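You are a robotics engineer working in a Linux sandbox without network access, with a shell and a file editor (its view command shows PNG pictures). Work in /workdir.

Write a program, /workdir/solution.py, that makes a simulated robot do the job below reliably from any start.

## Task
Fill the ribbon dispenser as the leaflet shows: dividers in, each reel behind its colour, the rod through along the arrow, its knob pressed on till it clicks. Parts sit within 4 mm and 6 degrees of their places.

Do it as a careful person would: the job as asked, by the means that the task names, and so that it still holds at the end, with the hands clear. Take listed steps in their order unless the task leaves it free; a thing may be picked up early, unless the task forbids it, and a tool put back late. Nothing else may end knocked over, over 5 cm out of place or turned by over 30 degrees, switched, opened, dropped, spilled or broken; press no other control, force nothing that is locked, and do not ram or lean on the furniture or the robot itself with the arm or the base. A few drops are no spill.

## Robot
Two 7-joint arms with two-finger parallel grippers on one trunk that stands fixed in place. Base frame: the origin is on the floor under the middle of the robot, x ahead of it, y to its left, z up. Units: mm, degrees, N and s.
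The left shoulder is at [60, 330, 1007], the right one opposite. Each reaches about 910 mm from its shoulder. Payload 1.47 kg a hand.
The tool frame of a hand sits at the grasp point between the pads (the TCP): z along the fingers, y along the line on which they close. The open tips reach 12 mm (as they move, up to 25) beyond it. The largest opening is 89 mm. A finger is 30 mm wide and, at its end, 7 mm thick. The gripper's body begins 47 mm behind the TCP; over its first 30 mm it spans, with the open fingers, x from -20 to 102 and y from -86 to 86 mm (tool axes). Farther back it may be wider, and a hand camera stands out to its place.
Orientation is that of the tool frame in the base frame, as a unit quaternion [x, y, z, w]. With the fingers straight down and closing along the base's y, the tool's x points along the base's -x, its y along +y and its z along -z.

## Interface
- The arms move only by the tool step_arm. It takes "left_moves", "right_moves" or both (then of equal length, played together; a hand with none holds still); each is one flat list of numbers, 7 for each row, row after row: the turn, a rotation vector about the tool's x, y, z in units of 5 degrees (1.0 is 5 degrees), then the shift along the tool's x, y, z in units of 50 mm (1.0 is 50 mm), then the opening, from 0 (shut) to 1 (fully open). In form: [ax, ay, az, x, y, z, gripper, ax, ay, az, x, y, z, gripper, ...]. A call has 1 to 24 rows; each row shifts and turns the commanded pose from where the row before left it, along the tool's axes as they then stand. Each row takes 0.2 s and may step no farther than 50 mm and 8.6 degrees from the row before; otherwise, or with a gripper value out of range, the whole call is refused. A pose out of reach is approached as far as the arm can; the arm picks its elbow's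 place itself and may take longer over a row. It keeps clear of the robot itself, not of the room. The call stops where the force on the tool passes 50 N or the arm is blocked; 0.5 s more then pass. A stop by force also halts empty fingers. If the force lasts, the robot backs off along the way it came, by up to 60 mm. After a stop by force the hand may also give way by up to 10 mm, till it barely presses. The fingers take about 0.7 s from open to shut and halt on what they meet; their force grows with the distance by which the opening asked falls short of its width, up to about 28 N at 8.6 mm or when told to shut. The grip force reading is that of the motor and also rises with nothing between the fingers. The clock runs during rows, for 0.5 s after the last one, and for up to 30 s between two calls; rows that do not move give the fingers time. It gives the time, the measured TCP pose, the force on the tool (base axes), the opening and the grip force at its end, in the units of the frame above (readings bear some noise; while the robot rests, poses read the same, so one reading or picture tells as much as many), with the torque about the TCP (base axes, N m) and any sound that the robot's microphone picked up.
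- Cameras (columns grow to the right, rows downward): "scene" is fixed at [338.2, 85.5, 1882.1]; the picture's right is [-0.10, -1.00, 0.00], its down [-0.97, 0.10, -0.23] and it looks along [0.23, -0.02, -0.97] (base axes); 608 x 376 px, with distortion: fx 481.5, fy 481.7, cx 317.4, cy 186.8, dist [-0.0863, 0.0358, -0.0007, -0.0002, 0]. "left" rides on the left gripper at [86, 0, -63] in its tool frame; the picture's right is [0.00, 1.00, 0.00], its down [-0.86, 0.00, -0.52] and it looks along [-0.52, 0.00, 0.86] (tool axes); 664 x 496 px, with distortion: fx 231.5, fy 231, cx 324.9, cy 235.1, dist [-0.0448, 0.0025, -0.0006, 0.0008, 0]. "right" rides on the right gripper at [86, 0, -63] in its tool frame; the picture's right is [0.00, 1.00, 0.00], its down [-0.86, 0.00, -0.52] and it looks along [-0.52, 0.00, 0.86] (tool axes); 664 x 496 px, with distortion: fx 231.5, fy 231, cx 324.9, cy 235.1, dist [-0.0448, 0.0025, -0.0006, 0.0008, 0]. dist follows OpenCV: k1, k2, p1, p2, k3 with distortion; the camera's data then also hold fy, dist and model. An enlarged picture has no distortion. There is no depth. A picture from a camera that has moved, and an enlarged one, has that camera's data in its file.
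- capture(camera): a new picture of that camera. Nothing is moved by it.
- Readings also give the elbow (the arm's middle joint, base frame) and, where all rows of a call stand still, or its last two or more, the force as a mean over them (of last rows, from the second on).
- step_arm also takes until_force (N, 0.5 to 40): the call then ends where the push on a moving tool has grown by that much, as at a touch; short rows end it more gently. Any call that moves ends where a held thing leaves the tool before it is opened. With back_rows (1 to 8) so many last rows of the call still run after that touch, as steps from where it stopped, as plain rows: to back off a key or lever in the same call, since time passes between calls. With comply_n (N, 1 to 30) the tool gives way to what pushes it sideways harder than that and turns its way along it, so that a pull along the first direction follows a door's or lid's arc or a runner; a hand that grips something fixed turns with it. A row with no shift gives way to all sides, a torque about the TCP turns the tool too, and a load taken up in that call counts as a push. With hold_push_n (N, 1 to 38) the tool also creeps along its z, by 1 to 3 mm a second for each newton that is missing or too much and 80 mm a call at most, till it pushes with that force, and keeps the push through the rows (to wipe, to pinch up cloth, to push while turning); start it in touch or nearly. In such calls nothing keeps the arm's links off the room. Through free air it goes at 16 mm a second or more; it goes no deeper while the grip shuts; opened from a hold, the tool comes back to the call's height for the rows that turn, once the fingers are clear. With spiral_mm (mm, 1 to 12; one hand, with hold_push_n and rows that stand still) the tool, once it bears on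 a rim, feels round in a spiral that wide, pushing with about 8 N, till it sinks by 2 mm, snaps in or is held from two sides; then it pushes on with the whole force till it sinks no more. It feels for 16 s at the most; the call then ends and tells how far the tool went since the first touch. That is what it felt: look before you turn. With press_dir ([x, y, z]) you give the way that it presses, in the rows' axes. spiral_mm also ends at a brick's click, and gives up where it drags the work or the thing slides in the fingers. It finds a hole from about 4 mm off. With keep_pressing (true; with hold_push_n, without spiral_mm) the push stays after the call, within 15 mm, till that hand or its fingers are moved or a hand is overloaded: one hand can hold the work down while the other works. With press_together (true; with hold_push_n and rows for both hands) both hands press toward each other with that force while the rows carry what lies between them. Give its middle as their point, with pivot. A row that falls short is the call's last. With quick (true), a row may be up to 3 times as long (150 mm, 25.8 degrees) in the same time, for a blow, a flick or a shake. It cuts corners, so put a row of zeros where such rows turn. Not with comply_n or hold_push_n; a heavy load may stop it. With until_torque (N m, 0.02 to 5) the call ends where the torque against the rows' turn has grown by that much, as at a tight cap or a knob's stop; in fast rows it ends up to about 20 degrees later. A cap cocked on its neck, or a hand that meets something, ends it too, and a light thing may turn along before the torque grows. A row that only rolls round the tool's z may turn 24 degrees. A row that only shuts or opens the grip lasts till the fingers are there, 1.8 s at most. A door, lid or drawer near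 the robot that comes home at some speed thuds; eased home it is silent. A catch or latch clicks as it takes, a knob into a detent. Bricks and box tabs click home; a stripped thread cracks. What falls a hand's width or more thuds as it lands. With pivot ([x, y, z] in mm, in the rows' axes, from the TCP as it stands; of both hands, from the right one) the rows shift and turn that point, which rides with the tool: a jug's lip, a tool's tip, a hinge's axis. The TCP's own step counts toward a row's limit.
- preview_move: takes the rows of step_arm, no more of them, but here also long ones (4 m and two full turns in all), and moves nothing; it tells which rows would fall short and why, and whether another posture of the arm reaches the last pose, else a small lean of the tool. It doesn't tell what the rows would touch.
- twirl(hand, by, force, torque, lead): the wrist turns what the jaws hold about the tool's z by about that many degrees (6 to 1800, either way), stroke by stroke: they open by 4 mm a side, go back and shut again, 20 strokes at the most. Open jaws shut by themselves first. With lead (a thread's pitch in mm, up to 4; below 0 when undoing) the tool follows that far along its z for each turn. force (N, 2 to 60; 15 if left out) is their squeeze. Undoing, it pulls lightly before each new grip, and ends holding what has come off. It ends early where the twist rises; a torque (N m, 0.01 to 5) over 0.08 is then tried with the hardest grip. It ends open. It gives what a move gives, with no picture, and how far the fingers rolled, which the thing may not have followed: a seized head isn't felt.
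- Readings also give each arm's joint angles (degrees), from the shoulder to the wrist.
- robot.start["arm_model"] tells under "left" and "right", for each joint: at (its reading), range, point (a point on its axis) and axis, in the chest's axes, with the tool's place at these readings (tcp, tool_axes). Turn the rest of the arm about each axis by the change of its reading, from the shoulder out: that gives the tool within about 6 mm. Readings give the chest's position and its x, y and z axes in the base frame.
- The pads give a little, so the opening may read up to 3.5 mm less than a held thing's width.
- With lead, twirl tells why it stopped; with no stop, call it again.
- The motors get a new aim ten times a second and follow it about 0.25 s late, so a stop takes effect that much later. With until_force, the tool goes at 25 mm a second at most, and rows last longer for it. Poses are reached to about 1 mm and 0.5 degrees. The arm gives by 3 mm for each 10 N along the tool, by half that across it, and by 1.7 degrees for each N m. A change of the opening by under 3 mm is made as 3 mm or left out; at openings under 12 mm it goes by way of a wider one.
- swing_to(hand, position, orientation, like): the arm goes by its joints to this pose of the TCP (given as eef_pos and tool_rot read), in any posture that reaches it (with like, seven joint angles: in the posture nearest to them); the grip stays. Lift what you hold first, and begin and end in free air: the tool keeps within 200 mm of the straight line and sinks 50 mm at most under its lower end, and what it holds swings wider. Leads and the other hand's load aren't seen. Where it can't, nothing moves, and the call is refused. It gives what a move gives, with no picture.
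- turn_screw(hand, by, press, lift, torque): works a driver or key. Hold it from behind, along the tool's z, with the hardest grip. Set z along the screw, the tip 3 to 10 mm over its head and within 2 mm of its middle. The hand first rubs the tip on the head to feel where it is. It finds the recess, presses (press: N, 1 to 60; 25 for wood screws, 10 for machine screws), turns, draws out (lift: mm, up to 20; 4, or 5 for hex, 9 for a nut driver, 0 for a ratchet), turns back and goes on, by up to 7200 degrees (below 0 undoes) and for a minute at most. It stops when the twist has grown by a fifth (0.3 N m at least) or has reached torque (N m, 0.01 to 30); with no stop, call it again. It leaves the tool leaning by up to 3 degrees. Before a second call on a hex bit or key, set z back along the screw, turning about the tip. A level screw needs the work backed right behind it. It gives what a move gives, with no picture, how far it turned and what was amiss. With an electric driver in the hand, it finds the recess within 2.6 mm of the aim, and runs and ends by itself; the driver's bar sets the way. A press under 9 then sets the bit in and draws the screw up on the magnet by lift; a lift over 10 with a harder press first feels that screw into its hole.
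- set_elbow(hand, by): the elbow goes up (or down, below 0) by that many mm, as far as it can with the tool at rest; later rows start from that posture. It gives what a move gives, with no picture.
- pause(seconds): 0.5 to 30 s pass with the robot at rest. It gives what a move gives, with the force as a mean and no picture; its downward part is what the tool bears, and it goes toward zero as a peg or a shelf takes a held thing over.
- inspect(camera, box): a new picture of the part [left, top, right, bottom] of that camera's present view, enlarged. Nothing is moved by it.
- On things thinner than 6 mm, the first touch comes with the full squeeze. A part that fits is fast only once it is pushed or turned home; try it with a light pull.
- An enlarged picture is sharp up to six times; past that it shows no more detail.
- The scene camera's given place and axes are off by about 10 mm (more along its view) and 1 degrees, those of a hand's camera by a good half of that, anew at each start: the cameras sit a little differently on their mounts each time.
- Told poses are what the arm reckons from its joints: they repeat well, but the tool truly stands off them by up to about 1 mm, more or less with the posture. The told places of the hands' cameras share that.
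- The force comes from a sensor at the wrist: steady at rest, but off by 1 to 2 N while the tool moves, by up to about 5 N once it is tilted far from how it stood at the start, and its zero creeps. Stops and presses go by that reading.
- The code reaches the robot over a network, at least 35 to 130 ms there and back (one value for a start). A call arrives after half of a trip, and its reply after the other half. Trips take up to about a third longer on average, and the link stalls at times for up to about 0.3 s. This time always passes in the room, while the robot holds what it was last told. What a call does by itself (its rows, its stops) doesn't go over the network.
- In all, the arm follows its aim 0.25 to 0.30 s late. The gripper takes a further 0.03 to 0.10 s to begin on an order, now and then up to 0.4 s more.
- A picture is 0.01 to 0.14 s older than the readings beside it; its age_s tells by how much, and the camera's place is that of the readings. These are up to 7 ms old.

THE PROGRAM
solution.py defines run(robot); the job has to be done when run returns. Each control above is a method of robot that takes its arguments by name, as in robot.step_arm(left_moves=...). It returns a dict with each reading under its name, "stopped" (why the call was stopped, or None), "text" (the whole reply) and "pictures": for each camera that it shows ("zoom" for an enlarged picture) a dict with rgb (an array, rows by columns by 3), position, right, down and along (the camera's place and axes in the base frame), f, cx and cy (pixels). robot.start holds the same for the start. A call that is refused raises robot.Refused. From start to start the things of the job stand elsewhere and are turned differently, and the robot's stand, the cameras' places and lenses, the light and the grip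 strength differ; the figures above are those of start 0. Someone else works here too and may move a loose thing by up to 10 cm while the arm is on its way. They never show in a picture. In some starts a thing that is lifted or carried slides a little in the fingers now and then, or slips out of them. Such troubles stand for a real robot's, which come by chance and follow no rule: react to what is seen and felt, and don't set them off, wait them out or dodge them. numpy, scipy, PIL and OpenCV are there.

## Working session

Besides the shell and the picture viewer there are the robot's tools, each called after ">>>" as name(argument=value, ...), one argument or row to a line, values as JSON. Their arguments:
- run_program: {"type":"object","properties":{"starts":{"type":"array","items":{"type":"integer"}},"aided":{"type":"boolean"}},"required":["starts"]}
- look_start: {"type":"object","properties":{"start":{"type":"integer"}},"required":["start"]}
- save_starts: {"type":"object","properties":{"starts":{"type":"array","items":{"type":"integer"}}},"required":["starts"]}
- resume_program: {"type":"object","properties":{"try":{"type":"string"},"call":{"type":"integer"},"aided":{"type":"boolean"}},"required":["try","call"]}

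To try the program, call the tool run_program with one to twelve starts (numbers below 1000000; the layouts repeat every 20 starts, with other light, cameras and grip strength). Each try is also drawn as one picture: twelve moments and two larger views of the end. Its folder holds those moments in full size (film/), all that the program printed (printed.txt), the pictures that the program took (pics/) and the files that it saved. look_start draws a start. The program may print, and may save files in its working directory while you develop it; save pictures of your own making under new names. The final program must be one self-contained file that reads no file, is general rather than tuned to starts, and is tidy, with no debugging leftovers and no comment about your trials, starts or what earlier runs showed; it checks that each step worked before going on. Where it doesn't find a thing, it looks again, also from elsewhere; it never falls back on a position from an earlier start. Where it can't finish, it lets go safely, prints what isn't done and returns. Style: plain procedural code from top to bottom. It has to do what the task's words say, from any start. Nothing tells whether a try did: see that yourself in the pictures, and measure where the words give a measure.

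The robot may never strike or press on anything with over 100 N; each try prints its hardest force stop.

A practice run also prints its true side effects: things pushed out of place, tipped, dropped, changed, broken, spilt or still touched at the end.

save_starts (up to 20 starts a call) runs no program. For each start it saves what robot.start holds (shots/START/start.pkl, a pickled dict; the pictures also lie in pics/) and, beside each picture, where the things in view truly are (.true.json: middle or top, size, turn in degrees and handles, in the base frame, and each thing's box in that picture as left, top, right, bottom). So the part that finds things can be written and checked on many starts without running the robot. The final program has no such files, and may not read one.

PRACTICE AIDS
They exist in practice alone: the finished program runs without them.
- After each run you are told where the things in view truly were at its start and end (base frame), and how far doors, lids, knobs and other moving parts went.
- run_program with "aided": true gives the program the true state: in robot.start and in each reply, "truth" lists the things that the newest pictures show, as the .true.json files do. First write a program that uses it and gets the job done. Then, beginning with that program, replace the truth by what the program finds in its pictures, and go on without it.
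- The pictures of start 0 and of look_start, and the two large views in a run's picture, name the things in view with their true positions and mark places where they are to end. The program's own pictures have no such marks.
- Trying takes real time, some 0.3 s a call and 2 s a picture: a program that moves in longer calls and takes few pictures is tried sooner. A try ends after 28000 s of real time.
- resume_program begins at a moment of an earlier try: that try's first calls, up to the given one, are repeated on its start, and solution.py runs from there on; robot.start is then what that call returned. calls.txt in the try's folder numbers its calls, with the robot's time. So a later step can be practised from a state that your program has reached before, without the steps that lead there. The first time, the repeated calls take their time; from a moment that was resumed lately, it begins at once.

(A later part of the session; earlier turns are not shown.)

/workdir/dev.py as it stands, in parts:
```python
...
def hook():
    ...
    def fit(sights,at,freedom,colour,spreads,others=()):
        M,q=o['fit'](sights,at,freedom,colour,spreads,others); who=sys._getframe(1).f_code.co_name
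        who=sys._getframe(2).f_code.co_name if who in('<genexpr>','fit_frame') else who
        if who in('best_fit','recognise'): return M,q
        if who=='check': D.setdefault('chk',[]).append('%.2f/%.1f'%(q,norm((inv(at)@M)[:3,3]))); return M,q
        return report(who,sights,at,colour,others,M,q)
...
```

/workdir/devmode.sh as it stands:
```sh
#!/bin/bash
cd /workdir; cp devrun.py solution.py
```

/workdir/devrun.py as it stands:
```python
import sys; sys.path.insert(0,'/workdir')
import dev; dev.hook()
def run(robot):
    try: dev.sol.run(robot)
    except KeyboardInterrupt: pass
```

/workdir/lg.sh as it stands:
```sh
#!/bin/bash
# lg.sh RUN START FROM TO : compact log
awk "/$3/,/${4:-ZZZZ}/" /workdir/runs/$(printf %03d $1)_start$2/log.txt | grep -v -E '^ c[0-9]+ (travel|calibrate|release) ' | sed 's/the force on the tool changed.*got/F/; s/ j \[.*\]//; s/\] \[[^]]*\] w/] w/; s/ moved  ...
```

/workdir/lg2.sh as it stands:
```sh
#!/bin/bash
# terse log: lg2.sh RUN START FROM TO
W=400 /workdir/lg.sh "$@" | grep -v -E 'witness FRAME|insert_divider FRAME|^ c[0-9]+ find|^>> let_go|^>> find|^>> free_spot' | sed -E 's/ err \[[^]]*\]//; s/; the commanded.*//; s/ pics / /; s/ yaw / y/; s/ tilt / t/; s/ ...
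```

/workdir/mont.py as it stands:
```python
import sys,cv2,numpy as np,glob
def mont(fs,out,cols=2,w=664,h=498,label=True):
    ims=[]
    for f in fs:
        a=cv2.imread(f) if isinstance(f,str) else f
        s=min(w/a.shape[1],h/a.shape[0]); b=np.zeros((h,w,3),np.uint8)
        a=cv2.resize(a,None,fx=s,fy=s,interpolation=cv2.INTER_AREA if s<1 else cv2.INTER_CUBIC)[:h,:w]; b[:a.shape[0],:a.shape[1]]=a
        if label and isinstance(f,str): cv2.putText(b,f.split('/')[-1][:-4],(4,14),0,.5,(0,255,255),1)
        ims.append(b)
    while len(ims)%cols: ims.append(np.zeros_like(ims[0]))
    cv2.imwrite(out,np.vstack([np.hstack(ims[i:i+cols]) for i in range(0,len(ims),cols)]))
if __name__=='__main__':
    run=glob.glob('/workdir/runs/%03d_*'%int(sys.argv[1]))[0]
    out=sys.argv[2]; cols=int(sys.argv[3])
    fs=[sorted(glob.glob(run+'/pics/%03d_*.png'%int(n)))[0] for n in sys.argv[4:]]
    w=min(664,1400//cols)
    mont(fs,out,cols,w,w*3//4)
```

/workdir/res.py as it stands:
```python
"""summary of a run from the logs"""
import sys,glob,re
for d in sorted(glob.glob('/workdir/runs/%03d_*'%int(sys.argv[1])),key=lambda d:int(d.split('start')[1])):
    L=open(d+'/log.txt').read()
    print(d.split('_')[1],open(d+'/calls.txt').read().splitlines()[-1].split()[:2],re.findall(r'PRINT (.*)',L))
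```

```bash
cd /workdir && ./devmode.sh && cp inject_off.json /dev/null; python res.py 18 | cut -c1-900
```

```text
start0 ['255', '418.7'] ['Trouble: the divider 4 slipped out.', 'Trouble: the divider 4 slipped out.']
start1 ['806', '1248.5'] ['Trouble: the divider 2 slipped out.', 'Trouble: the divider 4 slipped out.', 'Trouble: the divider 4 does not sit in the fingers as it should.', 'Trouble: the divider 5 is not where it was.', 'Trouble: the divider 5 is not where it was.', 'Trouble: the divider 5 is not to be found.', 'Trouble: the divider 5 is not where it was.', 'Trouble: the divider 5 is not to be found.', 'Trouble: the divider 5 is not to be found.', 'Trouble: the divider 5 is not where it was.', 'Trouble: the divider 5 is not to be found.', 'Stopped: the divider 5 does not go into its place. Not done: divider 5, blue reel, yellow reel, red reel, green reel, purple reel, orange reel, rod, knob.']
start3 ['259', '449.0'] ['Trouble: the divider 1 slipped out.', 'Trouble: the divider 1 is not where it was.', 'Trouble: the divider 1 is not where it was.', 'Trouble: the divider 1 lies where no hand can take it.', 'Trouble: the divider 1 is not where it was.', 'Trouble: the fingers did not shut on the divider 1.', 'Trouble: the divider 1 is not where it was.', 'Trouble: the divider 1 is not where it was.', 'Stopped: the divider 1 does not go into its place. Not done: divider 1, divider 2, divider 3, divider 4, divider 5, blue reel, yellow reel, red reel, green reel, purple reel, orange reel, rod, knob.']
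start4 ['216', '357.9'] ['Trouble: the divider 1 slipped out.', 'Trouble: the divider 4 slipped out.']
start10 ['451', '824.5'] ['Trouble: the divider 1 slipped out.', 'Trouble: the fingers did not shut on the divider 1.', 'Trouble: the divider 1 is not where it was.', 'Trouble: the frame is not where it was.', 'Trouble: the divider 1 slipped out.']
start12 ['268', '456.7'] ['Trouble: the divider 1 slipped out.', 'Trouble: the fingers met something beside the divider 1.', 'Trouble: the fingers did not shut on the divider 1.', 'Trouble: the fingers met something beside the divider 1.', 'Trouble: the fingers met something beside the divider 1.', 'Trouble: the fingers met something beside the divider 1.', 'Trouble: the fingers met something beside the divider 1.', 'Trouble: the fingers met something beside the divider 1.', 'Stopped: the divider 1 does not go into its place. Not done: divider 1, divider 2, divider 3, divider 4, divider 5, blue reel, yellow reel, red reel, green reel, purple reel, orange reel, rod, knob.']
start14 ['251', '416.1'] ['Trouble: the divider 1 slipped out.', 'Trouble: the divider 1 slipped out.', 'Trouble: the fingers met something beside the divider 1.', 'Trouble: the fingers met something beside the divider 1.', 'Trouble: the fingers met something beside the divider 1.', 'Trouble: the fingers met something beside the divider 1.', 'Trouble: the fingers met something beside the divider 1.', 'Trouble: the fingers met something beside the divider 1.', 'Stopped: the divider 1 does not go into its place. Not done: divider 1, divider 2, divider 3, divider 4, divider 5, blue reel, yellow reel, red reel, green reel, purple reel, orange reel, rod, knob.']
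start16 ['1002', '1663.0'] ['Trouble: the divider 3 slipped out.', 'Trouble: the divider 3 slipped out.', 'Trouble: the divider 3 slipped out.', 'Trouble: the divider 3 slipped out.', 'Trouble: the fingers met something beside the divider 3.', 'Trouble: the divider 1 is not where it was.', 'Trouble: the divider 1 is not to be found.', 'Trouble: the divider 1 is not where it was.', 'Trouble: the divider 1 is not where it was.', 'Trouble: the divider 1 is not where it was.', 'Trouble: the divider 2 is not where it was.', 'Stopped: the divider 1 does not go into its place. Not done: divider 1, divider 5, blue reel, yellow reel, red reel, green reel, purple reel, orange reel, rod, knob.']
```

```bash
cd /workdir && ./lg2.sh 18 14 INJECT | grep -v -E 'fit[0-9]+ (witness|insert|regard)' | head -70
```

```text
INJECT divider carry 102
 ! call 102 injected []
 c102 carry l: [583. -52.2 854.2] h-0 w 0 F [0.3, 0.2, 0.1] STOP
PRINT Trouble: the divider 1 slipped out.
>> check left
 TRUE 109 divider [592, 1, 761] 180 95 was [737. 234. 768.]
<< check 0 0.00/0.6
>> insert_divider divider 1
 fit29 judge DIV [115] q0.00 [586.4 4.2 745.4|-120 90 0] vs [ -4.1 0.6 -15.6] y180 t95
 fit30 judge DIV [115] q0.54 [590.6 3.9 751.9|8.4 74.6 120.4] vs [-0.4 0.2 -9.9] y180 t95
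 fit31 judge DIV [115] q0.55 [592.8 3 758.6|112.6 77.2 -135.4] vs [ 1.9 -0.7 -2.2] y180 t95
 fit32 judge DIV [115] q0.00 [589 7.9 745.4|-90 90 0] vs [ -3. 3.9 -15.6] y180 t95
 fit33 judge DIV [115] q0.00 [582.4 3.1 745.4|-150 90 0] vs [ -7. 0.6 -15.6] y180 t95
 fit34 judge DIV [115] q0.69 [591 3.8 754.5|35.9 47.1 146.7] vs [-0.5 0.4 -8.2] y180 t95
 fit35 judge DIV [115] q0.78 [592.4 2.4 761.6|-107.4 73.9 -1.1] vs [ 1.2 -1.5 0.8] y180 t95
 fit36 judge DIV [115] q0.56 [595.9 2.2 767.4|-138.3 79.2 -30.1] vs [ 4.8 -1.6 6.8] y180 t95
 fit37 judge DIV [115] q0.58 [596.4 2.2 768.3|-143 79.4 -34.7] vs [ 5.3 -1.7 7.7] y180 t95
 fit38 judge DIV [115] q0.55 [595.7 2.2 766.9|-135.5 79.1 -27.5] vs [ 4.6 -1.6 6.3] y180 t95
 fit39 judge DIV [115] q0.61 [596.1 2.5 767.9|-156.2 78.1 -46.2] vs [ 5.1 -1.3 7.4] y180 t95
 fit40 judge DIV [115] q0.52 [592.8 3.3 757.7|106.5 75 -141] vs [ 2. -0.5 -3.1] y180 t95
 fit41 judge DIV [115] q0.56 [595.1 2.4 765.5|-129.4 78.8 -21.7] vs [ 3.9 -1.5 4.9] y180 t95
 fit42 judge DIV [115] q0.64 [590.3 3.8 752.4|-18.3 85.8 93] vs [-0.6 0. -8.8] y180 t95
 fit43 judge DIV [115] q0.80 [592 2.3 763.3|-108.3 69.6 -1.6] vs [ 0.8 -1.6 2.7] y180 t95
 fit44 recognise DIV [115] q0.80 [592 2.3 763.3|-108.3 69.6 -1.6] vs [ 0.8 -1.6 2.7] y180 t95
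 fit45 judge DIV [115, 117] q0.75 [591.4 2.9 760|-109.8 71.7 -3.2] vs [ 0.2 -0.9 -0.7] y180 t95
 fit46 judge DIV [115, 117] q0.37 [590.7 7.7 746.2|-128.6 90 -5.7] vs [ 0.3 4.2 -14.8] y180 t95
 fit47 judge DIV [115, 117] q0.51 [592.1 2.9 757.7|-81.5 83.5 26.7] vs [ 1.1 -1. -3.4] y180 t95
 fit48 judge DIV [115, 117] q0.62 [592.1 2.9 758.7|-107.8 77.5 -0.7] vs [ 0.9 -0.9 -2.1] y180 t95
 fit49 judge DIV [115, 117] q0.00 [589 7.9 745.4|-90 90 0] vs [ -3. 3.9 -15.6] y180 t95
 fit50 judge DIV [115, 117] q0.00 [582.4 3.1 745.4|-150 90 0] vs [ -7. 0.6 -15.6] y180 t95
 fit51 judge DIV [115, 117] q0.75 [591.4 3 760|-109.7 71.7 -3.2] vs [ 0.2 -0.9 -0.7] y180 t95
 fit52 judge DIV [115, 117] q0.77 [591.4 3 760|-109.8 71.6 -3.2] vs [ 0.2 -0.9 -0.7] y180 t95
 fit53 judge DIV [115, 117] q0.75 [591.4 2.9 760|-109.8 71.7 -3.2] vs [ 0.2 -0.9 -0.7] y180 t95
 fit54 judge DIV [115, 117] q0.70 [592 2.8 759.8|-107.4 74.1 -1.5] vs [ 0.8 -1.1 -1. ] y180 t95
 fit55 judge DIV [115, 117] q0.75 [591.4 3 760|-109.8 71.7 -3.3] vs [ 0.2 -0.9 -0.7] y180 t95
 fit56 judge DIV [115, 117] q0.78 [592.1 2.8 759.8|-106.4 74.3 -0.5] vs [ 0.9 -1.1 -0.9] y180 t95
 fit57 judge DIV [115, 117] q0.76 [591.4 3 760|-109.7 71.6 -3.2] vs [ 0.2 -0.9 -0.7] y180 t95
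 fit58 judge DIV [115, 117] q0.78 [592.1 2.8 759.8|-106.2 74.3 -0.3] vs [ 0.9 -1.1 -0.9] y180 t95
 fit59 judge DIV [115, 117] q0.74 [591.4 2.9 760|-109.8 71.7 -3.2] vs [ 0.2 -0.9 -0.7] y180 t95
 fit60 judge DIV [115, 117] q0.76 [592.1 2.8 759.8|-106.4 74.3 -0.5] vs [ 0.9 -1.1 -0.9] y180 t95
 fit61 judge DIV [115, 117] q0.75 [592.1 2.8 759.8|-106.4 74.3 -0.4] vs [ 0.8 -1.1 -0.9] y180 t95
 fit62 judge DIV [115, 117] q0.74 [591.4 2.9 760|-109.8 71.7 -3.2] vs [ 0.2 -0.9 -0.7] y180 t95
 fit63 judge DIV [115, 117] q0.74 [592.1 2.8 759.8|-106.7 74.2 -0.8] vs [ 0.8 -1.1 -1. ] y180 t95
 fit64 judge DIV [115, 117] q0.74 [591.4 2.9 760|-109.8 71.7 -3.3] vs [ 0.2 -0.9 -0.7] y180 t95
 fit65 judge DIV [115, 117] q0.78 [592.1 2.8 759.8|-106.3 74.3 -0.3] vs [ 0.9 -1.1 -0.9] y180 t95
 fit66 judge DIV [115, 117] q0.78 [592.1 2.8 759.8|-106.3 74.3 -0.4] vs [ 0.9 -1.1 -0.9] y180 t95
 fit67 judge DIV [115, 117] q0.78 [592.1 2.8 759.8|-106.2 74.3 -0.3] vs [ 0.9 -1.1 -0.9] y180 t95
 fit68 judge DIV [115, 117] q0.76 [591.4 3 760|-109.7 71.7 -3.2] vs [ 0.2 -0.9 -0.7] y180 t95
 fit69 recognise DIV [115, 117] q0.78 [592.1 2.8 759.8|-106.4 74.3 -0.5] vs [ 0.9 -1.1 -0.9] y180 t95
<< find [592.1 2.8 759.8|-106.4 74.3 -0.5]
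<< free_spot [708 92 742.4|-165.4 90 0]
>> take left divider 1
 fit70 review DIV [122] q0.96 [589.7 3.3 760.8|-101.3 70 5.7] vs [-1.4 -0.6 -0. ] y180 t95
 fit71 review DIV [122, 115, 117] q0.74 [591.3 3.2 759.3|-112.9 70.9 -7.4] vs [ 0. -0.7 -1.3] y180 t95
 c123 take l: [587.4 5.9 823.6] h-166 w 58.7 F [0.3, 0, -0.1] 
 c124 take l: [589.4 3.2 784.3] h-166 w 58.7 F [0.3, -0.2, -0.3] 
 c125 take l: [589.1 2.9 784.3] h-166 w 46 F [0.3, -0.1, -0.4] 
 c126 carry l: [589.1 3. 847.5] h-166 w 46 F [0.2, -0.2, -0.4] 
>> put_down left
INJECT divider carry 128
 ! call 128 injected []
 c128 carry l: [712.5 96.6 836.6] h-105 w 0 F [0.1, -0.1, -0.8] STOP
PRINT Trouble: the divider 1 slipped out.
>> check left
 TRUE 135 divider [744, 93, 742] -42 90 was [737. 234. 768.]
<< check 0 0.00/0.7
>> insert_divider divider 1
 fit73 judge DIV [139] q1.00 [740.7 94.3 742.5|-11.1 89.6 143.8] vs [-0.6 0. 0.5] y-42 t90
 fit74 judge DIV [139] q1.00 [740.8 94.2 744.7|1.4 83 156.4] vs [-0.5 -0. 2.3] y-42 t90
 fit75 judge DIV [139] q1.00 [740.8 94.2 744.6|2.2 83.1 157.1] vs [-0.5 -0. 2.3] y-42 t90
```

```bash
cd /workdir && sed -i "s/if who in('best_fit','recognise'): return M,q/if who in('best_fit','recognise','judge'): return M,q/" dev.py && sed -i "s/grep -v -E 'witness FRAME|/grep -v -E ' judge |witness FRAME|/" lg2.sh && ./lg2.sh 18 14 'c128' | head -40
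```

```text
 c128 carry l: [712.5 96.6 836.6] h-105 w 0 F [0.1, -0.1, -0.8] STOP
PRINT Trouble: the divider 1 slipped out.
>> check left
 TRUE 135 divider [744, 93, 742] -42 90 was [737. 234. 768.]
<< check 0 0.00/0.7
>> insert_divider divider 1
 fit79 recognise DIV [139] q1.10 [740.7 94.3 742.5|-11.1 89.6 143.8] vs [-0.6 0. 0.5] y-42 t90
 fit86 recognise DIV [139, 141] q1.00 [741.3 94.2 741.9|120.5 89.6 -84.7] vs [ 0. -0.1 -0.1] y-42 t90
<< find [741.3 94.2 741.9|120.5 89.6 -84.7]
<< free_spot None
<< free_spot None
<< free_spot [580 556 766.4|0 0 94.8]
>> take left divider 1
 fit87 review DIV [144] q0.99 [741 94.1 742.1|26.3 89.8 -178.9] vs [-0.3 -0.2 0.1] y-42 t90
 c145 take l: [738.5 95.3 803.9] h155 w 74.9 F [0.6, 0.3, -0.1] 
 ! call 146 stopped in row 6 (left hand): F []
 c146 take l: [739.3 95.6 773.8] h155 w 74.9 F [0.5, -0.1, -0.3] STOP
PRINT Trouble: the fingers met something beside the divider 1.
>> check left
<< check 0 0.00/0.8
>> insert_divider divider 1
 fit95 recognise DIV [158] q1.10 [740.9 93.9 742.8|-8.8 89.7 146.1] vs [-0.4 -0.4 0.8] y-42 t90
 fit105 recognise DIV [158, 160] q1.03 [741.6 94.1 739.5|-176.6 88.9 -21.6] vs [ 0.3 -0.2 -2.4] y-42 t90
<< find [741.6 94.1 739.5|-176.6 88.9 -21.6]
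<< free_spot None
<< free_spot None
<< free_spot [580 572 766.4|0 0 95]
>> take left divider 1
 fit106 review DIV [163] q1.00 [740.9 94.4 741.8|-4.7 89.8 150.1] vs [-0.4 0.2 -0.2] y-42 t90
 c164 take l: [738.8 95.9 802.9] h155 w 74.9 F [0.2, 0, -0.3] 
 ! call 165 stopped in row 5 (left hand): F []
 c165 take l: [739.7 95.4 772.4] h155 w 74.9 F [0.6, 0, 0] STOP
PRINT Trouble: the fingers met something beside the divider 1.
>> check left
<< check 0 0.00/0.9
>> insert_divider divider 1
 fit114 recognise DIV [177] q1.10 [741.1 94 742.5|-10.8 89.7 144.2] vs [-0.2 -0.3 0.5] y-42 t90
 fit121 recognise DIV [177, 179] q1.09 [741.4 93.9 740.6|140.5 89.2 -64.7] vs [ 0.1 -0.4 -1.4] y-42 t90
<< find [741.4 93.9 740.6|140.5 89.2 -64.7]
<< free_spot None
```

```bash
cd /workdir && ./lg2.sh 18 12 'INJECT' | head -48
```

```text
INJECT divider carry 97
 ! call 97 injected []
 c97 carry l: [ 487.8 -187.2 854.9] h0 w 0 F [0.2, 0.4, -0.5] STOP
PRINT Trouble: the divider 1 slipped out.
>> check left
 TRUE 104 divider [501, -202, 773] -67 59 was [536. 87. 768.]
<< check 0 0.21/0.2
>> insert_divider divider 1
 fit51 recognise DIV [110] q0.99 [503.8 -203.8 744.8|94.7 90 -8.4] vs [ 3.5 1.1 -28.2] y-67 t59
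 fit67 recognise DIV [110, 112] q0.96 [499.7 -204.9 773.4|33.2 52.5 -67.1] vs [-0.5 -0.4 -1.1] y-67 t59
<< find [499.7 -204.9 773.4|33.2 52.5 -67.1]
<< free_spot [372 -132 765.7|0 0 -64.5]
>> take left divider 1
 fit68 review DIV [117] q0.83 [500.2 -204.4 773.4|33.5 52.3 -66.8] vs [-0. 0.1 -1.1] y-67 t59
 fit69 review DIV [117, 110, 112] q0.93 [499.7 -204.9 773.9|33.6 52.2 -66.7] vs [-0.6 -0.4 -0.6] y-67 t59
 c118 take l: [ 482.7 -201.6 823.6] h-94 w 74.8 F [0.3, 0.5, -0.9] 
 ! call 119 stopped in row 5 (left hand): F []
 c119 take l: [ 491.9 -202.5 798. ] h-94 w 74.8 F [0.3, 0.6, -0.9] STOP
PRINT Trouble: the fingers met something beside the divider 1.
>> check left
 TRUE 127 dispenser frame [494, -113, 768] -89 0 was [ 490. -114. 768.]
<< check 0 0.20/0.7
>> insert_divider divider 1
 fit77 recognise DIV [133] q0.98 [502.7 -205.9 775|32.9 52.2 -67.2] vs [-0.6 -0.4 0.5] y-67 t59
 fit93 recognise DIV [133, 135] q0.93 [502.6 -205.9 774.4|33.2 52.3 -66.9] vs [-0.6 -0.4 -0.1] y-67 t59
<< find [502.6 -205.9 774.4|33.2 52.3 -66.9]
<< free_spot [372 -132 741.7|106.4 90 0]
>> take left divider 1
 fit94 review DIV [140] q0.70 [503.7 -205 773.3|33.5 52.3 -66.5] vs [ 0.4 0.5 -1.3] y-67 t59
 fit95 review DIV [140, 133, 135] q0.72 [502.7 -205.9 774.6|32.8 52.3 -67.3] vs [-0.6 -0.4 0. ] y-67 t59
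 c141 take l: [ 498.2 -169.7 824.5] h164 w 58.8 F [0.6, 0.9, 0] 
 c142 take l: [ 493.6 -189.5 791.1] h164 w 58.8 F [0.7, 1.6, 0] 
 c143 take l: [ 493.1 -189.3 790.9] h164 w 0 F [0.5, 1, 0] 
PRINT Trouble: the fingers did not shut on the divider 1.
>> check left
 TRUE 151 dispenser frame [494, -121, 768] -89 0 was [ 494. -113. 768.]
 TRUE 151 divider [504, -213, 773] -65 59 was [ 501. -202. 773.]
<< check 0 0.18/0.5
>> insert_divider divider 1
 fit104 recognise DIV [159] q1.10 [508.1 -214.5 744.6|-166.8 90 95.1] vs [ 4.5 1.4 -28.4] y-65 t59
 fit120 recognise DIV [159, 161] q0.96 [503 -215 774.4|32.2 51.9 -65.3] vs [-0.4 0.5 -0.2] y-65 t59
<< find [503 -215 774.4|32.2 51.9 -65.3]
<< free_spot [372 -132 741.7|104 90 0]
>> take left divider 1
 fit121 review DIV [166] q0.59 [503.8 -212.5 776.7|41.7 51.6 -55.3] vs [0.5 3.1 2.3] y-65 t59
 fit122 review DIV [166, 159, 161] q0.74 [502.9 -215 774.2|32.2 51.9 -65.2] vs [-0.4 0.5 -0.3] y-65 t59
 c167 take l: [ 497.7 -178.5 824. ] h-14 w 58.8 F [0.6, 1.1, 0.2] 
 ! call 168 stopped in row 5 (left hand): F []
```

```bash
cd /workdir && ls runs/018_start14/ runs/018_start14/film | head -30; grep -E '^ *(14[3-8]) ' runs/018_start14/calls.txt | cut -c1-300; grep -E 'call 146|c14[56]' runs/018_start14/log.txt
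```

```text
runs/018_start14/:
calls.txt
film
film.png
log.txt
ov
pics
printed.txt
solution.py

runs/018_start14/film:
00_0s.png
01_24s.png
02_48s.png
03_68s.png
04_92s.png
05_121s.png
06_150s.png
07_192s.png
08_242s.png
09_286s.png
10_354s.png
11_416s.png
143 229.6 s step_arm
144 229.7 s inspect
145 230.8 s step_arm
146 233.0 s step_arm
147 234.4 s step_arm
148 235.9 s step_arm
 c145 take l: [738.5  95.3 803.9] h155 err [-0.65  0.04  0.3 ] [-0.14 -0.02  0.06] w 74.9 F [0.6, 0.3, -0.1] j [ 22  44  -2  93  18  14 159] 
   ! call 146 stopped in row 6 (left hand): the force on the tool changed by as much as was asked; the commanded pose now lies on the row's line, as far along as the tool got []
 c146 take l: [739.3  95.6 773.8] h155 err [ 0.25  0.56 10.2 ] [-0.14 -0.02  0.06] w 74.9 F [0.5, -0.1, -0.3] j [ 21  48  -2  92  19  11 157] STOP
```

View /workdir/runs/018_start14/film.png

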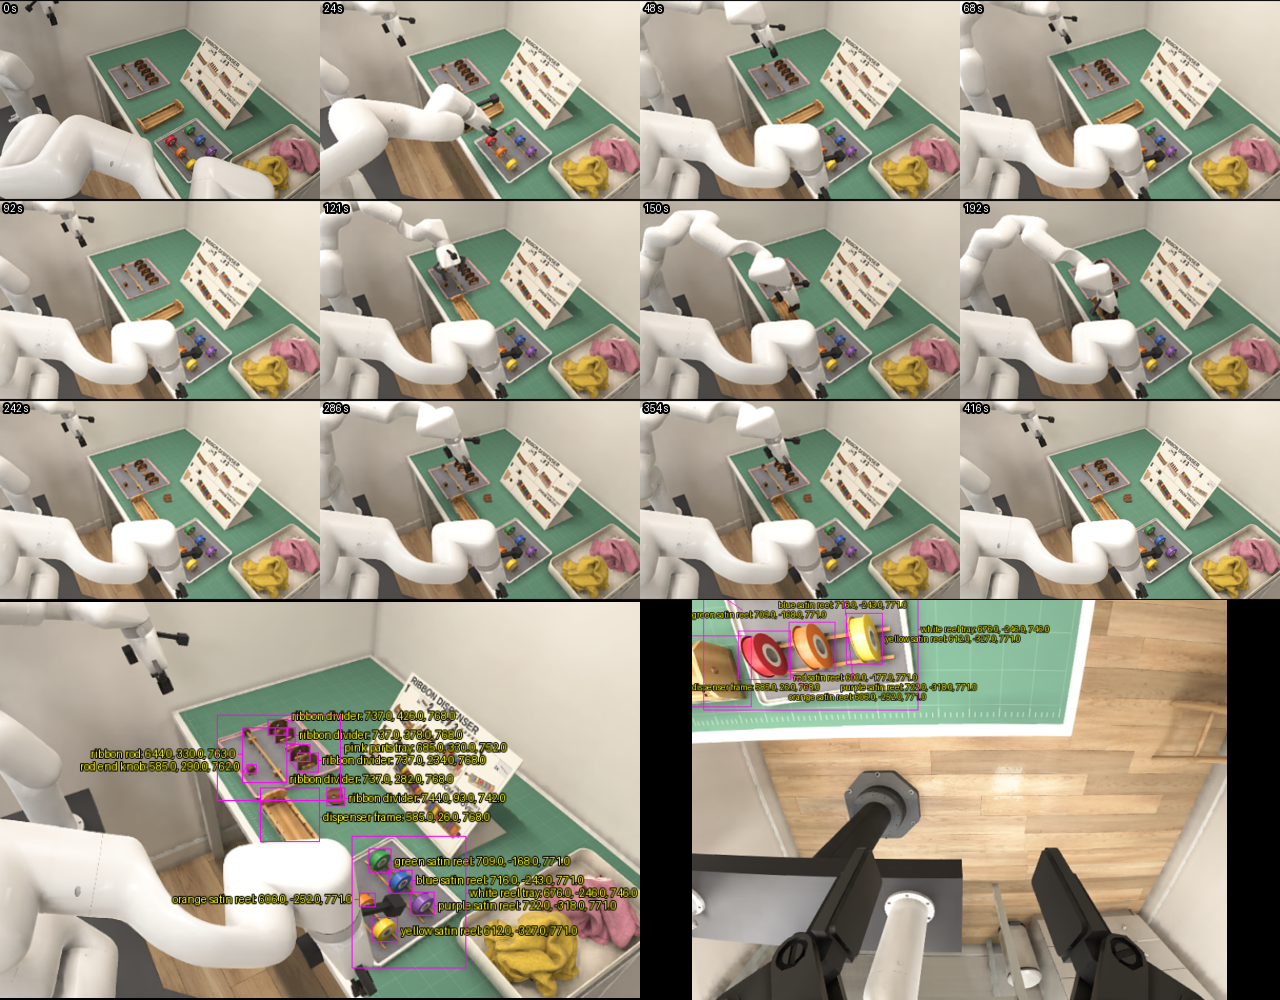

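```bash
cd /workdir && ./lg2.sh 18 3 'INJECT' | head -42; echo ------; ./lg2.sh 18 1 'does not sit' | head -30
```

```text
INJECT divider carry 100
 ! call 100 injected []
 c100 carry l: [ 484.2 -201.7 854.5] h0 w 0 F [0.3, -0.3, -0.1] STOP
PRINT Trouble: the divider 1 slipped out.
>> check left
 TRUE 107 divider [489, -204, 781] -94 18 was [637. 84. 768.]
<< check 0 0.36/0.9
>> insert_divider divider 1
 fit49 recognise DIV [113] q0.82 [489.6 -216.6 755.6|154.8 36.4 -107.7] vs [ 1.4 -14.5 -23.2] y-94 t18
 fit65 recognise DIV [113, 115] q0.75 [489.8 -216.1 756.2|153.8 37.5 -108.8] vs [ 1.5 -14.1 -22.7] y-94 t18
<< find [489.8 -216.1 756.2|153.8 37.5 -108.8]
<< free_spot [628 -52 742.5|-87.8 90 0]
>> take right divider 1
 fit66 review DIV [118] q0.26 [486.8 -214 756.7|153.2 40.1 -111.1] vs [ -1.6 -12.1 -22.2] y-94 t18
 fit67 review DIV [118, 113, 115] q0.53 [489.1 -215.4 754.2|152.4 40.7 -110.8] vs [ 0.8 -13.5 -24.8] y-94 t18
PRINT Trouble: the divider 1 is not where it was.
>> check left
<< check 0 0.33/1
>> insert_divider divider 1
 fit84 recognise DIV [131] q0.78 [483.3 -216 757.3|165.1 43.9 -100.8] vs [ -5.3 -14.1 -21.6] y-94 t18
 fit118 recognise DIV [131, 133] q0.79 [489.2 -216 755.4|153.2 41.6 -109.7] vs [ 0.8 -14.1 -23.6] y-94 t18
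<< find [489.2 -216 755.4|153.2 41.6 -109.7]
<< free_spot None
<< free_spot [628 -52 742.5|-88.8 90 0]
>> take right divider 1
 fit119 review DIV [136] q0.13 [485.7 -215.1 757.5|152.6 42 -110.4] vs [ -2.6 -13.2 -21.5] y-94 t18
 fit120 review DIV [136, 131, 133] q0.55 [489.2 -216 755.5|153.1 41.7 -109.8] vs [ 0.9 -14.1 -23.5] y-94 t18
PRINT Trouble: the divider 1 is not where it was.
>> check left
<< check 0 0.35/1
>> insert_divider divider 1
 fit131 recognise DIV [149] q0.88 [464.7 -213.4 738.8|80.2 90 -87.8] vs [-21.4 -8.8 -42.2] y-94 t18
 fit156 recognise DIV [149, 151] q0.81 [481.7 -217.6 758.2|154.2 38 -106.5] vs [ -6.5 -15.5 -20.7] y-94 t18
<< find [481.7 -217.6 758.2|154.2 38 -106.5]
PRINT Trouble: the divider 1 lies where no hand can take it.
>> check left
<< check 0 0.36/0.9
>> insert_divider divider 1
 fit173 recognise DIV [162] q0.82 [486.4 -225.7 776.3|-163.7 83.4 103] vs [ -2.4 -18.7 -4.4] y-94 t18
 fit198 recognise DIV [162, 164] q0.58 [489.9 -226 779|99.2 66.7 4.9] vs [ 1.1 -19. -1.9] y-94 t18
 fit211 recognise DIV [168] q0.78 [465.5 -50.7 769.6|-117.1 18.9 2] vs [-23. 150.6 -10.1] y-94 t18
 fit234 recognise DIV [168, 170] q0.89 [464.4 -43.4 766.1|-96.7 18.9 2.3] vs [-24.3 157.7 -14.5] y-94 t18
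------
PRINT Trouble: the divider 4 does not sit in the fingers as it should.
<< free_spot [388 -20 766.1|0 0 -90.1]
>> put_down left
 c249 carry l: [382.2 -20.1 852.9] h-0 w 4.2 F [-0.1, 0.5, 0.7] 
 c250 put_down l: [381.7 -19.9 803. ] h-0 w 4.2 F [-0.9, 0.6, 0.7] 
 ! call 251 stopped in row 4 (left hand): F []
 c251 put_down l: [382.8 -20.3 796.9] h-0 w 4.2 F [-0.3, 0.3, 0.6] STOP
>> check left
 TRUE 260 divider [422, -20, 767] -90 139 was [505. -26. 787.]
<< check 3 0.94/3.1 0.89/3.2 0.74/0.1 0.14/1
>> insert_divider divider 4
 fit167 recognise DIV [266] q1.08 [537.1 182.4 771.6|-0.1 -0.1 89.8] vs [0.1 0.4 0.6] y-90 t0
 fit174 recognise DIV [266, 268] q1.08 [536.9 182.4 771.5|0 0.1 90.1] vs [-0.1 0.4 0.5] y-90 t0
<< find [536.9 182.4 771.5|0 0.1 90.1]
>> take left divider 4
 fit175 review DIV [273] q0.82 [536.8 181.2 771.7|0 -0.1 -90] vs [-0.2 -0.8 0.7] y-90 t0
 c274 take l: [530.6 180.9 828.7] h-0 w 27.7 F [-0.6, 0.6, 0.3] 
 c275 take l: [531.2 181.4 788.1] h-0 w 27.7 F [-1.1, 0.7, 1] 
 c276 take l: [531.2 181.5 788.2] h-0 w 4.2 F [-0.8, 0.1, 1.3] 
 c277 carry l: [530.5 181.4 852.4] h-0 w 4.2 F [-0.5, 0.4, 0.5] 
 c278 carry l: [489.5 -25.8 852.8] h-0 w 4.2 F [-0.7, 0.5, 0.7] 
 c281 insert_divider l: [489.5 -25.7 820.1] h-0 w 4.2 F [-1, 0.5, 0.6] 
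 TRUE 282 divider [496, -25, 800] -90 0 was [503. -25. 801.]
 fit180 regard DIV [285] q1.00 [494.9 -25.9 803.1|0.1 -0.2 -90] vs [-1.1 -0.9 0.1] y-90 t0
 c286 insert_divider l: [489.7 -25.8 813.3] h-0 w 4.2 F [-0.7, 0.4, 0.9] 
 ! call 287 stopped in row 10 (left hand): F []
 c287 insert_divider l: [489.3 -26.3 793.5] h0 w 4.2 F [-1.3, 0.8, 1.4] STOP
>> check left
 TRUE 296 divider [495, -25, 773] -90 0 was [505. -26. 787.]
<< check 4 0.93/3.1 0.92/3.2 0.61/0.1 0.78/0.5
```

```bash
cd /workdir && cat reg.py t21.py t28.py | cut -c1-220
```

```text
"""regression helpers on saved views"""
import dev,glob,re,sys,tcol
from dev import *
from multiprocessing import Pool
from tcol import tpose
cv2.setNumThreads(1)
def view(run,n):
    if int(run[5:8])>=16: return loadview(run,n)
    tcol.MAT=sol.MAT; return tcol.view(run,n)
def setstate(v):
    S=sol.STATE; S.update({k:x for k,x in v['state'].items() if x is not None}); S['held']={}
    S['seated']={n:{**sol.KINDS[k],'name':n,'kind':k,'seat':s} for n,k,s in v['seated']}
def finds(run):
    L=open(run+'/log.txt').read()
    for name,body in re.findall(r'>> find ([a-z 0-9]+)\n(.*?)(?=\n>>|\n<< find)',L,re.S):
        m=re.search(r'recognise \w+ pics \[(\d+)\]',body)
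        if m: yield name,int(m.group(1))
def part_of(name,y):
    kind=next(k for k in sol.KINDS if k in name)
    p=sol.new_part(name,kind,0,y,**({'colour':name.split()[0]} if kind=='reel' else {})); return p
def error(v,part,at):
    key=part.get('colour') if part['kind']=='reel' else part['kind']
    T=[M for s,M,k in filter(None,map(tpose,v['truth'])) if k==key]
    if not T: return None
    M=min(T,key=lambda M:norm((M-at)[:3,3])); d=M[:3,0]@at[:3,0]
    return norm((M-at)[:3,3]),np.degrees(np.arccos(np.clip(d if key=='rod' else abs(d),-1,1)))
# offline: which grip is chosen for parts lying about
from treach import *
import time,sys
def scene(s):
    T=setup(s); rod=T['ribbon rod']['centre']; reels=[t['centre'] for n,t in T.items() if 'satin' in n]
    ry=max(r[1] for r in reels) if reels else rod[1]-520
    a,b=rod[1]-145,ry+55
    X,Y=GRID[...,0],GRID[...,1]
    S.update(front=rod[0]-154,back=rod[0]+200,wall=rod[1]+360)
    mat=(X>rod[0]-140)&(X<rod[0]+200)&(Y<rod[1]+360)&(Y>b-260)&~((X>rod[0]-80)&(X<rod[0]+160)&((Y>a)&(Y<a+290)|(Y<b)))
    S['heights']=np.where(mat,0,3.)
    S['frame']=pose((rod[0],(a+b)/2,776),(0,0,-90)); F=S['workplace']=S['frame']=sol.workplace(pose(rod))
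    S['heights'][sol.over_frame(GRID,0)]=29; S['heights'][~mat&(cv2.dilate(np.uint8(mat),np.ones((5,5),np.uint8))>0)&(Y>a-10)]=29
    return rod,F
got=[]
sol.park=lambda h:0; sol.take=lambda h,p,m,g,w:got.append((h,m,g,w)); sol.put_down=lambda h,sp:got.append(sp)
def chain(k,at):
    out=[]
    for i in range(4):
        got.clear()
        try: sol.pick(k,at,sol.working_grips(k,at)+sol.passing_grips(k,at))
        except RuntimeError: return out+['NONE']
        h,m,g,w=got[0]; s='%s%d/%d'%(h[0],w,lean_of(-(m@g)[:3,2]))
        if len(got)==1: return out+['ok']
        at=got[1]; out.append(s+'>%d'%lean_of(-(at@g)[:3,2])+'UFS'[int(np.argmax(abs(at[2,[2,0,1]])))])
    return out+['LOOP']
if __name__=='__main__':
  for s in (5,7,14,16,4):
    rod,F=scene(s); t=time.time(); print('layout',s)
    for kind in('divider','reel','knob'):
        k=sol.new_part(kind,kind,0,0); row=[]
        for turn in {'divider':((0,90,0),(0,-90,0),(90,0,0),(180,0,0),(0,35,0),(0,60,0)),'reel':((0,90,0),(0,30,0),(0,60,0)),'knob':((0,90,0),)}[kind]:
            for where in((F[0,3]+20,F[1,3]+30,10),(rod[0]+60,rod[1] if kind!='reel' else F[1,3]-280,5)):
                m=pose(turn=(0,0,-80))@pose(turn=turn); at=shifted(m,(*where[:2],740+where[2]-lowest(k['shape'],m)))
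                if where[2]==10: at[0,3]=F[0,3]
                row.append(','.join(chain(k,at)))
        print(' ',kind,' | '.join(row))
    print('  %.0fs'%(time.time()-t))
"""recognise + take fits for upright dividers, replayed on saved views"""
from reg import *
def one(run):
    out=[]; L=open(run+'/log.txt').read()
    for a,b,c in re.findall(r'recognise DIVIDER pics \[(\d+), (\d+)\].*\n<< find.*\n(?: c.*\n)*>> take.*\n(?:  .*\n| c.*\n)*.*take DIVIDER pics \[(\d+)\]',L):
        a,b,c=int(a),int(b),int(c)
        v0,v1,v2,v3=(view(run,n) for n in (a-1,a,b,c)); setstate(v0); part=part_of('divider x',0)
        T=[M for s,M,k in filter(None,map(tpose,v3['truth'])) if k=='divider']
        m=re.search(r'take DIVIDER pics \[%d\] q\S+ \[(.*?)\|'%c,L); p=np.array(m.group(1).split(),float)
        if not T: continue
        M=min(T,key=lambda M:norm(M[:3,3]-p))
        if norm(M[:3,3]-p)>10: continue
        part['near']=M[:2,3]; G=sol.guesses(v0,part)
        if not G: out.append((run[5:],a,0,0,0,99,99,99)); continue
        G=min(G,key=lambda g:norm((g[0]-M)[:2,3]))
        A,q1=sol.recognise([v1],part,G); B,q2=sol.recognise([v1,v2],part,[A]+G)
        if B[:3,0]@M[:3,0]<0: B=B@ABOUT
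        part['views']=[v1,v2]
        if hasattr(sol,'review'): C,q3=sol.review(v3,part,B)
        else: C,q3=sol.fit([(v3,DIVIDER)],B,sol.doubt(part,B,4),'brown',COARSE,sol.assembly())
        out.append((run[5:],a,q1,q2,q3,(B-M)[2,3],(C-M)[2,3],norm((C-M)[:2,3])))
    return out
if __name__=='__main__':
    R=[r for o in Pool(2).map(one,sorted(glob.glob('runs/017_*'))) for r in o]
    A=np.array([r[2:] for r in R]); print(len(A)); print(np.percentile(A,[0,3,10,50,90,97,100],axis=0).T)
    for r in R:
        if r[3]<.62 or r[4]<.5 or abs(r[6])>2.5 or r[7]>2.5: print(*r[:2],np.round(r[2:],2))
```

```bash
cd /workdir && ls runs/018_start3/ov | grep -E '^f(049|065|066)' ; ls runs/018_start1/ov | grep -E '^f(16[3-6])'; ./lg2.sh 18 1 'c24[0-9]' 'does not sit' | head; ./lg2.sh 18 1 'insert_divider divider 5' | head -24; python - <<'E'
from mont import mont
import glob
f=sorted(glob.glob('runs/018_start3/ov/f065_*'))+sorted(glob.glob('runs/018_start3/ov/f066_*'))
mont(f,'my/a.jpg',3,520,390)
E
```

```text
f049_113.jpg
f065_113.jpg
f065_115.jpg
f066_118.jpg
f1630_726.jpg
f1631_726.jpg
f1632_726.jpg
f1633_726.jpg
f1634_726.jpg
f1635_726.jpg
f1636_726.jpg
f1637_726.jpg
f1638_726.jpg
f1639_726.jpg
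f163_266.jpg
f1640_726.jpg
f1641_726.jpg
f1642_726.jpg
f1643_726.jpg
f1644_726.jpg
f1644_728.jpg
f1645_726.jpg
f1645_728.jpg
f1646_726.jpg
f1646_728.jpg
f1647_726.jpg
f1647_728.jpg
f1648_726.jpg
f1648_728.jpg
f1649_726.jpg
f1649_728.jpg
f164_266.jpg
f1650_726.jpg
f1650_728.jpg
f1651_726.jpg
f1651_728.jpg
f1652_726.jpg
f1652_728.jpg
f1653_726.jpg
f1653_728.jpg
f1654_726.jpg
f1654_728.jpg
f1655_726.jpg
f1655_728.jpg
f1656_726.jpg
f1656_728.jpg
f1657_726.jpg
f1657_728.jpg
f1658_726.jpg
f1658_728.jpg
f1659_732.jpg
f165_266.jpg
f1660_732.jpg
f1661_732.jpg
f1662_733.jpg
f1663_733.jpg
f1664_733.jpg
f1665_733.jpg
f1666_733.jpg
f1667_733.jpg
f1668_733.jpg
f1669_734.jpg
f166_266.jpg
 c240 insert_divider l: [489.4 -25.4 820.9] h0 w 4.2 F [-0.9, 0.3, 0.5] 
 TRUE 241 divider [503, -25, 801] -90 66 was [505. -26. 787.]
 fit159 regard DIV [244] q0.28 [491.8 -25.4 806|16.2 0.1 -90] vs [-10.4 -0.4 2.1] y-90 t66
PRINT Trouble: the divider 4 does not sit in the fingers as it should.
<< free_spot [388 -20 766.1|0 0 -90.1]
>> put_down left
 c249 carry l: [382.2 -20.1 852.9] h-0 w 4.2 F [-0.1, 0.5, 0.7] 
 c250 put_down l: [381.7 -19.9 803. ] h-0 w 4.2 F [-0.9, 0.6, 0.7] 
 ! call 251 stopped in row 4 (left hand): F []
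 c251 put_down l: [382.8 -20.3 796.9] h-0 w 4.2 F [-0.3, 0.3, 0.6] STOP
>> insert_divider divider 5
 fit197 recognise DIV [300] q0.36 [377.1 181.9 776.4|81.2 22.8 -58.8] vs [-42.4 203.6 9. ] y-90 t139
 fit213 recognise DIV [301] q0.73 [422.9 -29.9 752.3|63.5 66.7 106.6] vs [ -1.3 -11.8 -15.2] y-90 t139
 TRUE 303 yellow t-shirt [651, -629, 780] None None new
 fit247 recognise DIV [301, 303] q0.46 [419.7 -23.8 778.2|0 0.1 100.6] vs [-2.3 -3.8 8.2] y-90 t139
 fit263 recognise DIV [307] q0.56 [452 325 782.6|0 -0 -2.5] vs [ 30. 345. 12.6] y-90 t139
 fit288 recognise DIV [307, 309] q0.44 [451.2 329.4 773.7|0 -0 -2.9] vs [ 29.2 349.4 3.7] y-90 t139
 fit295 recognise DIV [313] q1.00 [493.5 -185.6 757.4|93.9 65.2 94.1] vs [ -5.5 -46.6 -15.5] y-90 t0
 fit311 recognise DIV [313, 315] q0.41 [488.3 -165.7 762.4|-12.8 44.5 77.7] vs [ -7.4 -28.9 -12.7] y-90 t0
 fit327 recognise DIV [322] q0.41 [383.5 190.6 783.4|-75.1 25.2 152.3] vs [-36.8 213.1 15.7] y-90 t139
 fit343 recognise DIV [323] q0.70 [423.5 -32.6 755.6|-168.2 77.1 -124.5] vs [ -0.6 -14.6 -10.7] y-90 t139
 fit359 recognise DIV [323, 325] q0.39 [423.8 -28.1 759.6|-170.6 77.7 -126.8] vs [ -0.3 -10.1 -6.8] y-90 t139
 fit375 recognise DIV [329] q0.60 [445.7 339.9 776.1|89.9 -10.8 0.4] vs [ 23.7 362.9 9.1] y-90 t139
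 fit400 recognise DIV [329, 331] q0.41 [451.8 353.6 778.1|-0 -0.2 -3.1] vs [ 29.8 373.6 8.1] y-90 t139
 fit416 recognise DIV [338] q0.87 [496.3 -36.7 754.8|-0.4 43.8 89.8] vs [ 1.3 -13.7 -20.4] y-90 t0
 fit432 recognise DIV [338, 340] q0.80 [495.6 -36.5 755.7|2.7 43.9 91.6] vs [ 0.5 -13.6 -19.5] y-90 t0
<< find [495.6 -36.5 755.7|2.7 43.9 91.6]
<< free_spot [372 -100 766.1|0 0 89.7]
>> take left divider 5
 fit433 review DIV [343] q0.00 [495.7 -36.5 755.7|2.7 43.9 91.6] vs [ 0.6 -13.6 -19.5] y-90 t0
 fit434 review DIV [343, 338, 340] q0.42 [495.5 -36.5 756.1|3.4 43.9 92] vs [ 0.4 -13.6 -19. ] y-90 t0
PRINT Trouble: the divider 5 is not where it was.
>> check left
<< check 4 0.93/3.1 0.91/3.2 0.79/0.1 0.76/0.4 0.23/2.6
```

View /workdir/my/a.jpg

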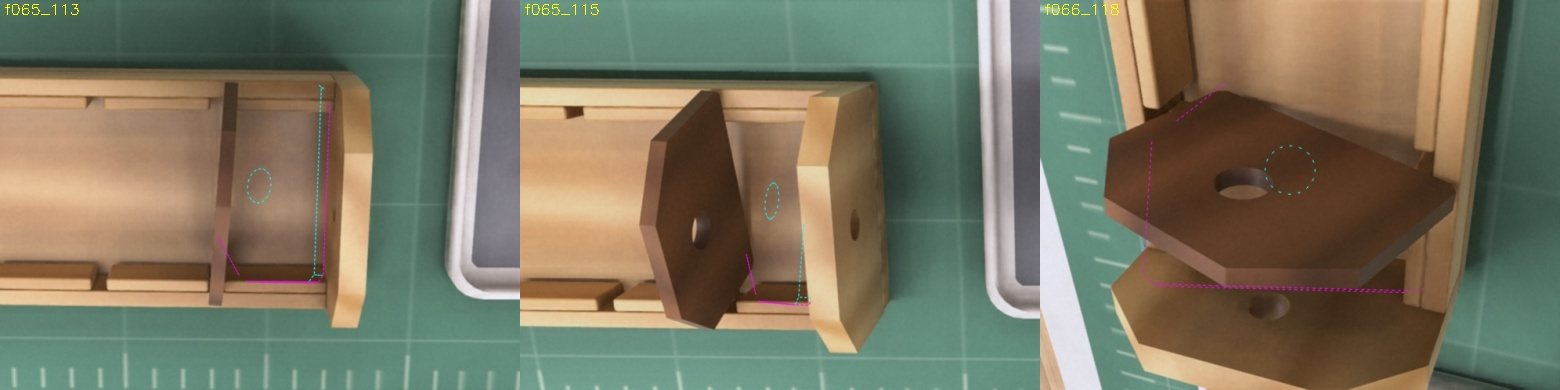

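```bash
cd /workdir && cat t23.py tcol.py | cut -c1-200; python t23.py t 018_start3:113 018_start3:115 018_start1:338 018_start14:117 018_start12:112 018_start1:303
```

```text
from dev import *
import sys
out=[]
for a in sys.argv[2:]:
    run,n=a.split(':'); run='runs/'+run.replace('_','_start')
    v=loadview(run,int(n))
    a=np.clip(v['rgb'],0,255).astype(np.uint8)[...,::-1]
    b=np.dstack([tint(v,'mat'),tint(v,'timber' if sys.argv[1]=='t' else 'wood'),tint(v,'brown')])*255
    out.append(np.hstack([a,b.astype(np.uint8)]))
cv2.imwrite('my/a.jpg',np.vstack([cv2.resize(o,(1328,498)) for o in out]))
import dev,glob,pickle
from dev import *
from multiprocessing import Pool
MAT=cv2.cvtColor(np.float32([[[155,.31,1]]]),cv2.COLOR_HSV2RGB)[0,0]
def cast(run):
    out={}
    for f in sorted(glob.glob(run+'/ov/*.pkl'))[8:40]:
        v=loadview(run,int(f.split('/')[-1][:-4])); h=v['hsv'][::4,::4]; r=v['rgb'][::4,::4]
        m=(abs(h[...,0]-155)<40)&(h[...,1]>.12)&(h[...,1]<.5)&(h[...,2]>.2)
        if m.mean()>.15: c=np.median(r[m],0)/MAT; out.setdefault(v['hand'],[]).append(c/c.mean())
    return {h:np.median(a,0).astype(np.float32) for h,a in out.items()}
CAST={}
def view(run,n):
    if run not in CAST:
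        p=run+'/cast.pkl'
        if not os.path.exists(p): pickle.dump(cast(run),open(p,'wb'))
        CAST[run]=pickle.load(open(p,'rb'))
    v=loadview(run,n); v['rgb']=v['rgb']/CAST[run].get(v['hand'],np.ones(3,np.float32)); v['hsv']=cv2.cvtColor(cv2.GaussianBlur(v['rgb'],(0,0),.9)/255,cv2.COLOR_RGB2HSV); return v
def tpose(t):
    c=np.array(t['centre']); n=t['name']
    if 'divider' in n and t['tilt']<4: return DIVIDER,pose(c+(0,0,3),(0,0,t['yaw'])),'divider'
    if 'knob' in n and abs(t['tilt']-90)<4: return KNOB,pose(c,(0,0,-90)),'knob'
    if 'frame' in n: return FRAME,pose(c+(0,0,8),(0,0,t['yaw'])),'frame'
    if 'ribbon rod' in n: return ROD,pose(c,(0,0,-90+wrap(2*t['yaw'])/2))@pose((-118.3,0,0)),'rod'
    if 'satin' in n and abs(t['tilt']-90)<4: return REEL,pose(c,(0,0,t['yaw']+90)),n.split()[0]
def one(run):
    rng=np.random.default_rng(0); out={}; U=lambda a,b:rng.uniform(a,b,30); K=lambda:rng.choice([-1,1],30); C=lambda a:np.full(30,a)
    fs=sorted(glob.glob(run+'/ov/*.pkl'))[8:]
    for f in rng.choice(fs,min(len(fs),70),replace=False):
        v=view(run,int(f.split('/')[-1][:-4]))
        things=[p for p in map(tpose,v['truth']) if p]; eye=v['camera'][:3,3]
        for i,(s,M,k) in enumerate(things):
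            zoom=v['f']/norm(M[:3,3]-eye)
            if zoom<2 and k!='frame': continue
            M=fit([(v,s)],M,(1,1,1,.1,.1,1),{'divider':'brown','knob':'brown','rod':'timber'}.get(k,k),(1.3,.8,.5,.3))[0]
            e=apply(inv(M),eye); d=unit(e); a=np.arctan2(e[2],e[1])+U(-.9,.9); G={}
            if k=='frame': G={'frame floor':np.c_[U(-108,108),U(-22,22),C(-25.9)],'frame top':np.c_[K()*U(114,118),U(-19,19),C(20.1)],'frame end':np.c_[K()*rng.choice([111.9,120.1],30),K()*U(9,25),U(-
            elif k=='divider':
                G={'div top':np.c_[U(-.6,.6),U(-13,13),C(20.1)],'div shoulder':np.c_[U(-.6,.6),C(23*np.sign(e[1])),C(13.1)]}
                if abs(d[0])>.25: G['div face']=np.c_[np.sign(e[0])*C(2.1),K()*U(9,22),U(-6,8)]
            elif k=='knob': G={'knob':np.c_[U(-6,6),11.1*np.cos(a),11.1*np.sin(a)]}
            elif k=='rod': G={'head':np.c_[U(-14,-4),11.1*np.cos(a),11.1*np.sin(a)],'shaft':np.c_[U(50,200),4.1*np.cos(a*0+np.arctan2(e[2],e[1])),4.1*np.sin(a*0+np.arctan2(e[2],e[1]))]}
            else:
                G={k:np.c_[U(-6,6),23.6*np.cos(a),23.6*np.sin(a)]}
                if abs(d[0])>.25: b=U(0,3.14); G[k+' face']=np.c_[np.sign(e[0])*C(10.1),20*np.cos(b),20*np.sin(b)]
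            for g,P in G.items():
                W=apply(M,P); u=project(v,W); ok=((u>5)&(u<v['size']-5)).all(1)
                for j,(s2,M2) in enumerate([(a,b) for a,b,_ in things]+v['hidden by']):
                    if j==i: M2=M
                    ok[ok]=~blocked(s2,apply(inv(M2),W[ok]),apply(inv(M2),eye))
                if ok.sum()>10: h=sample(v['hsv'],u[ok][None])[0]; h[:,0]=wrap(h[:,0]-130)+130; out.setdefault(g,[]).append((*np.median(h,0),int(run[5:8]),int(run.split('start')[1]),v['n']))
    return out
if __name__=='__main__':
    out={}
    for o in Pool(2).map(one,sorted(glob.glob('runs/01[45]_*'))):
        for k,a in o.items(): out.setdefault(k,[]).extend(a)
    pickle.dump(out,open('my/col.pkl','wb'))
    for k,a in sorted(out.items()):
        a=np.array(a); print(k,len(a),np.percentile(a[:,0],[2,10,50,90,98]).round().astype(int),*[str(np.percentile(a[:,i],[2,10,50,90,98])).replace('0.','.') for i in (1,2)])Traceback (most recent call last):
  File "/workdir/t23.py", line 6, in <module>
    v=loadview(run,int(n))
  File "/workdir/dev.py", line 100, in loadview
    v=pickle.load(open('%s/ov/%03d.pkl'%(run,n),'rb')); v['rgb']=cv2.imdecode(v['rgb'],1).astype(np.float32)
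                  ~~~~^^^^^^^^^^^^^^^^^^^^^^^^^^^^^^^
FileNotFoundError: [Errno 2] No such file or directory: 'runs/018_startstart3/ov/113.pkl'
```

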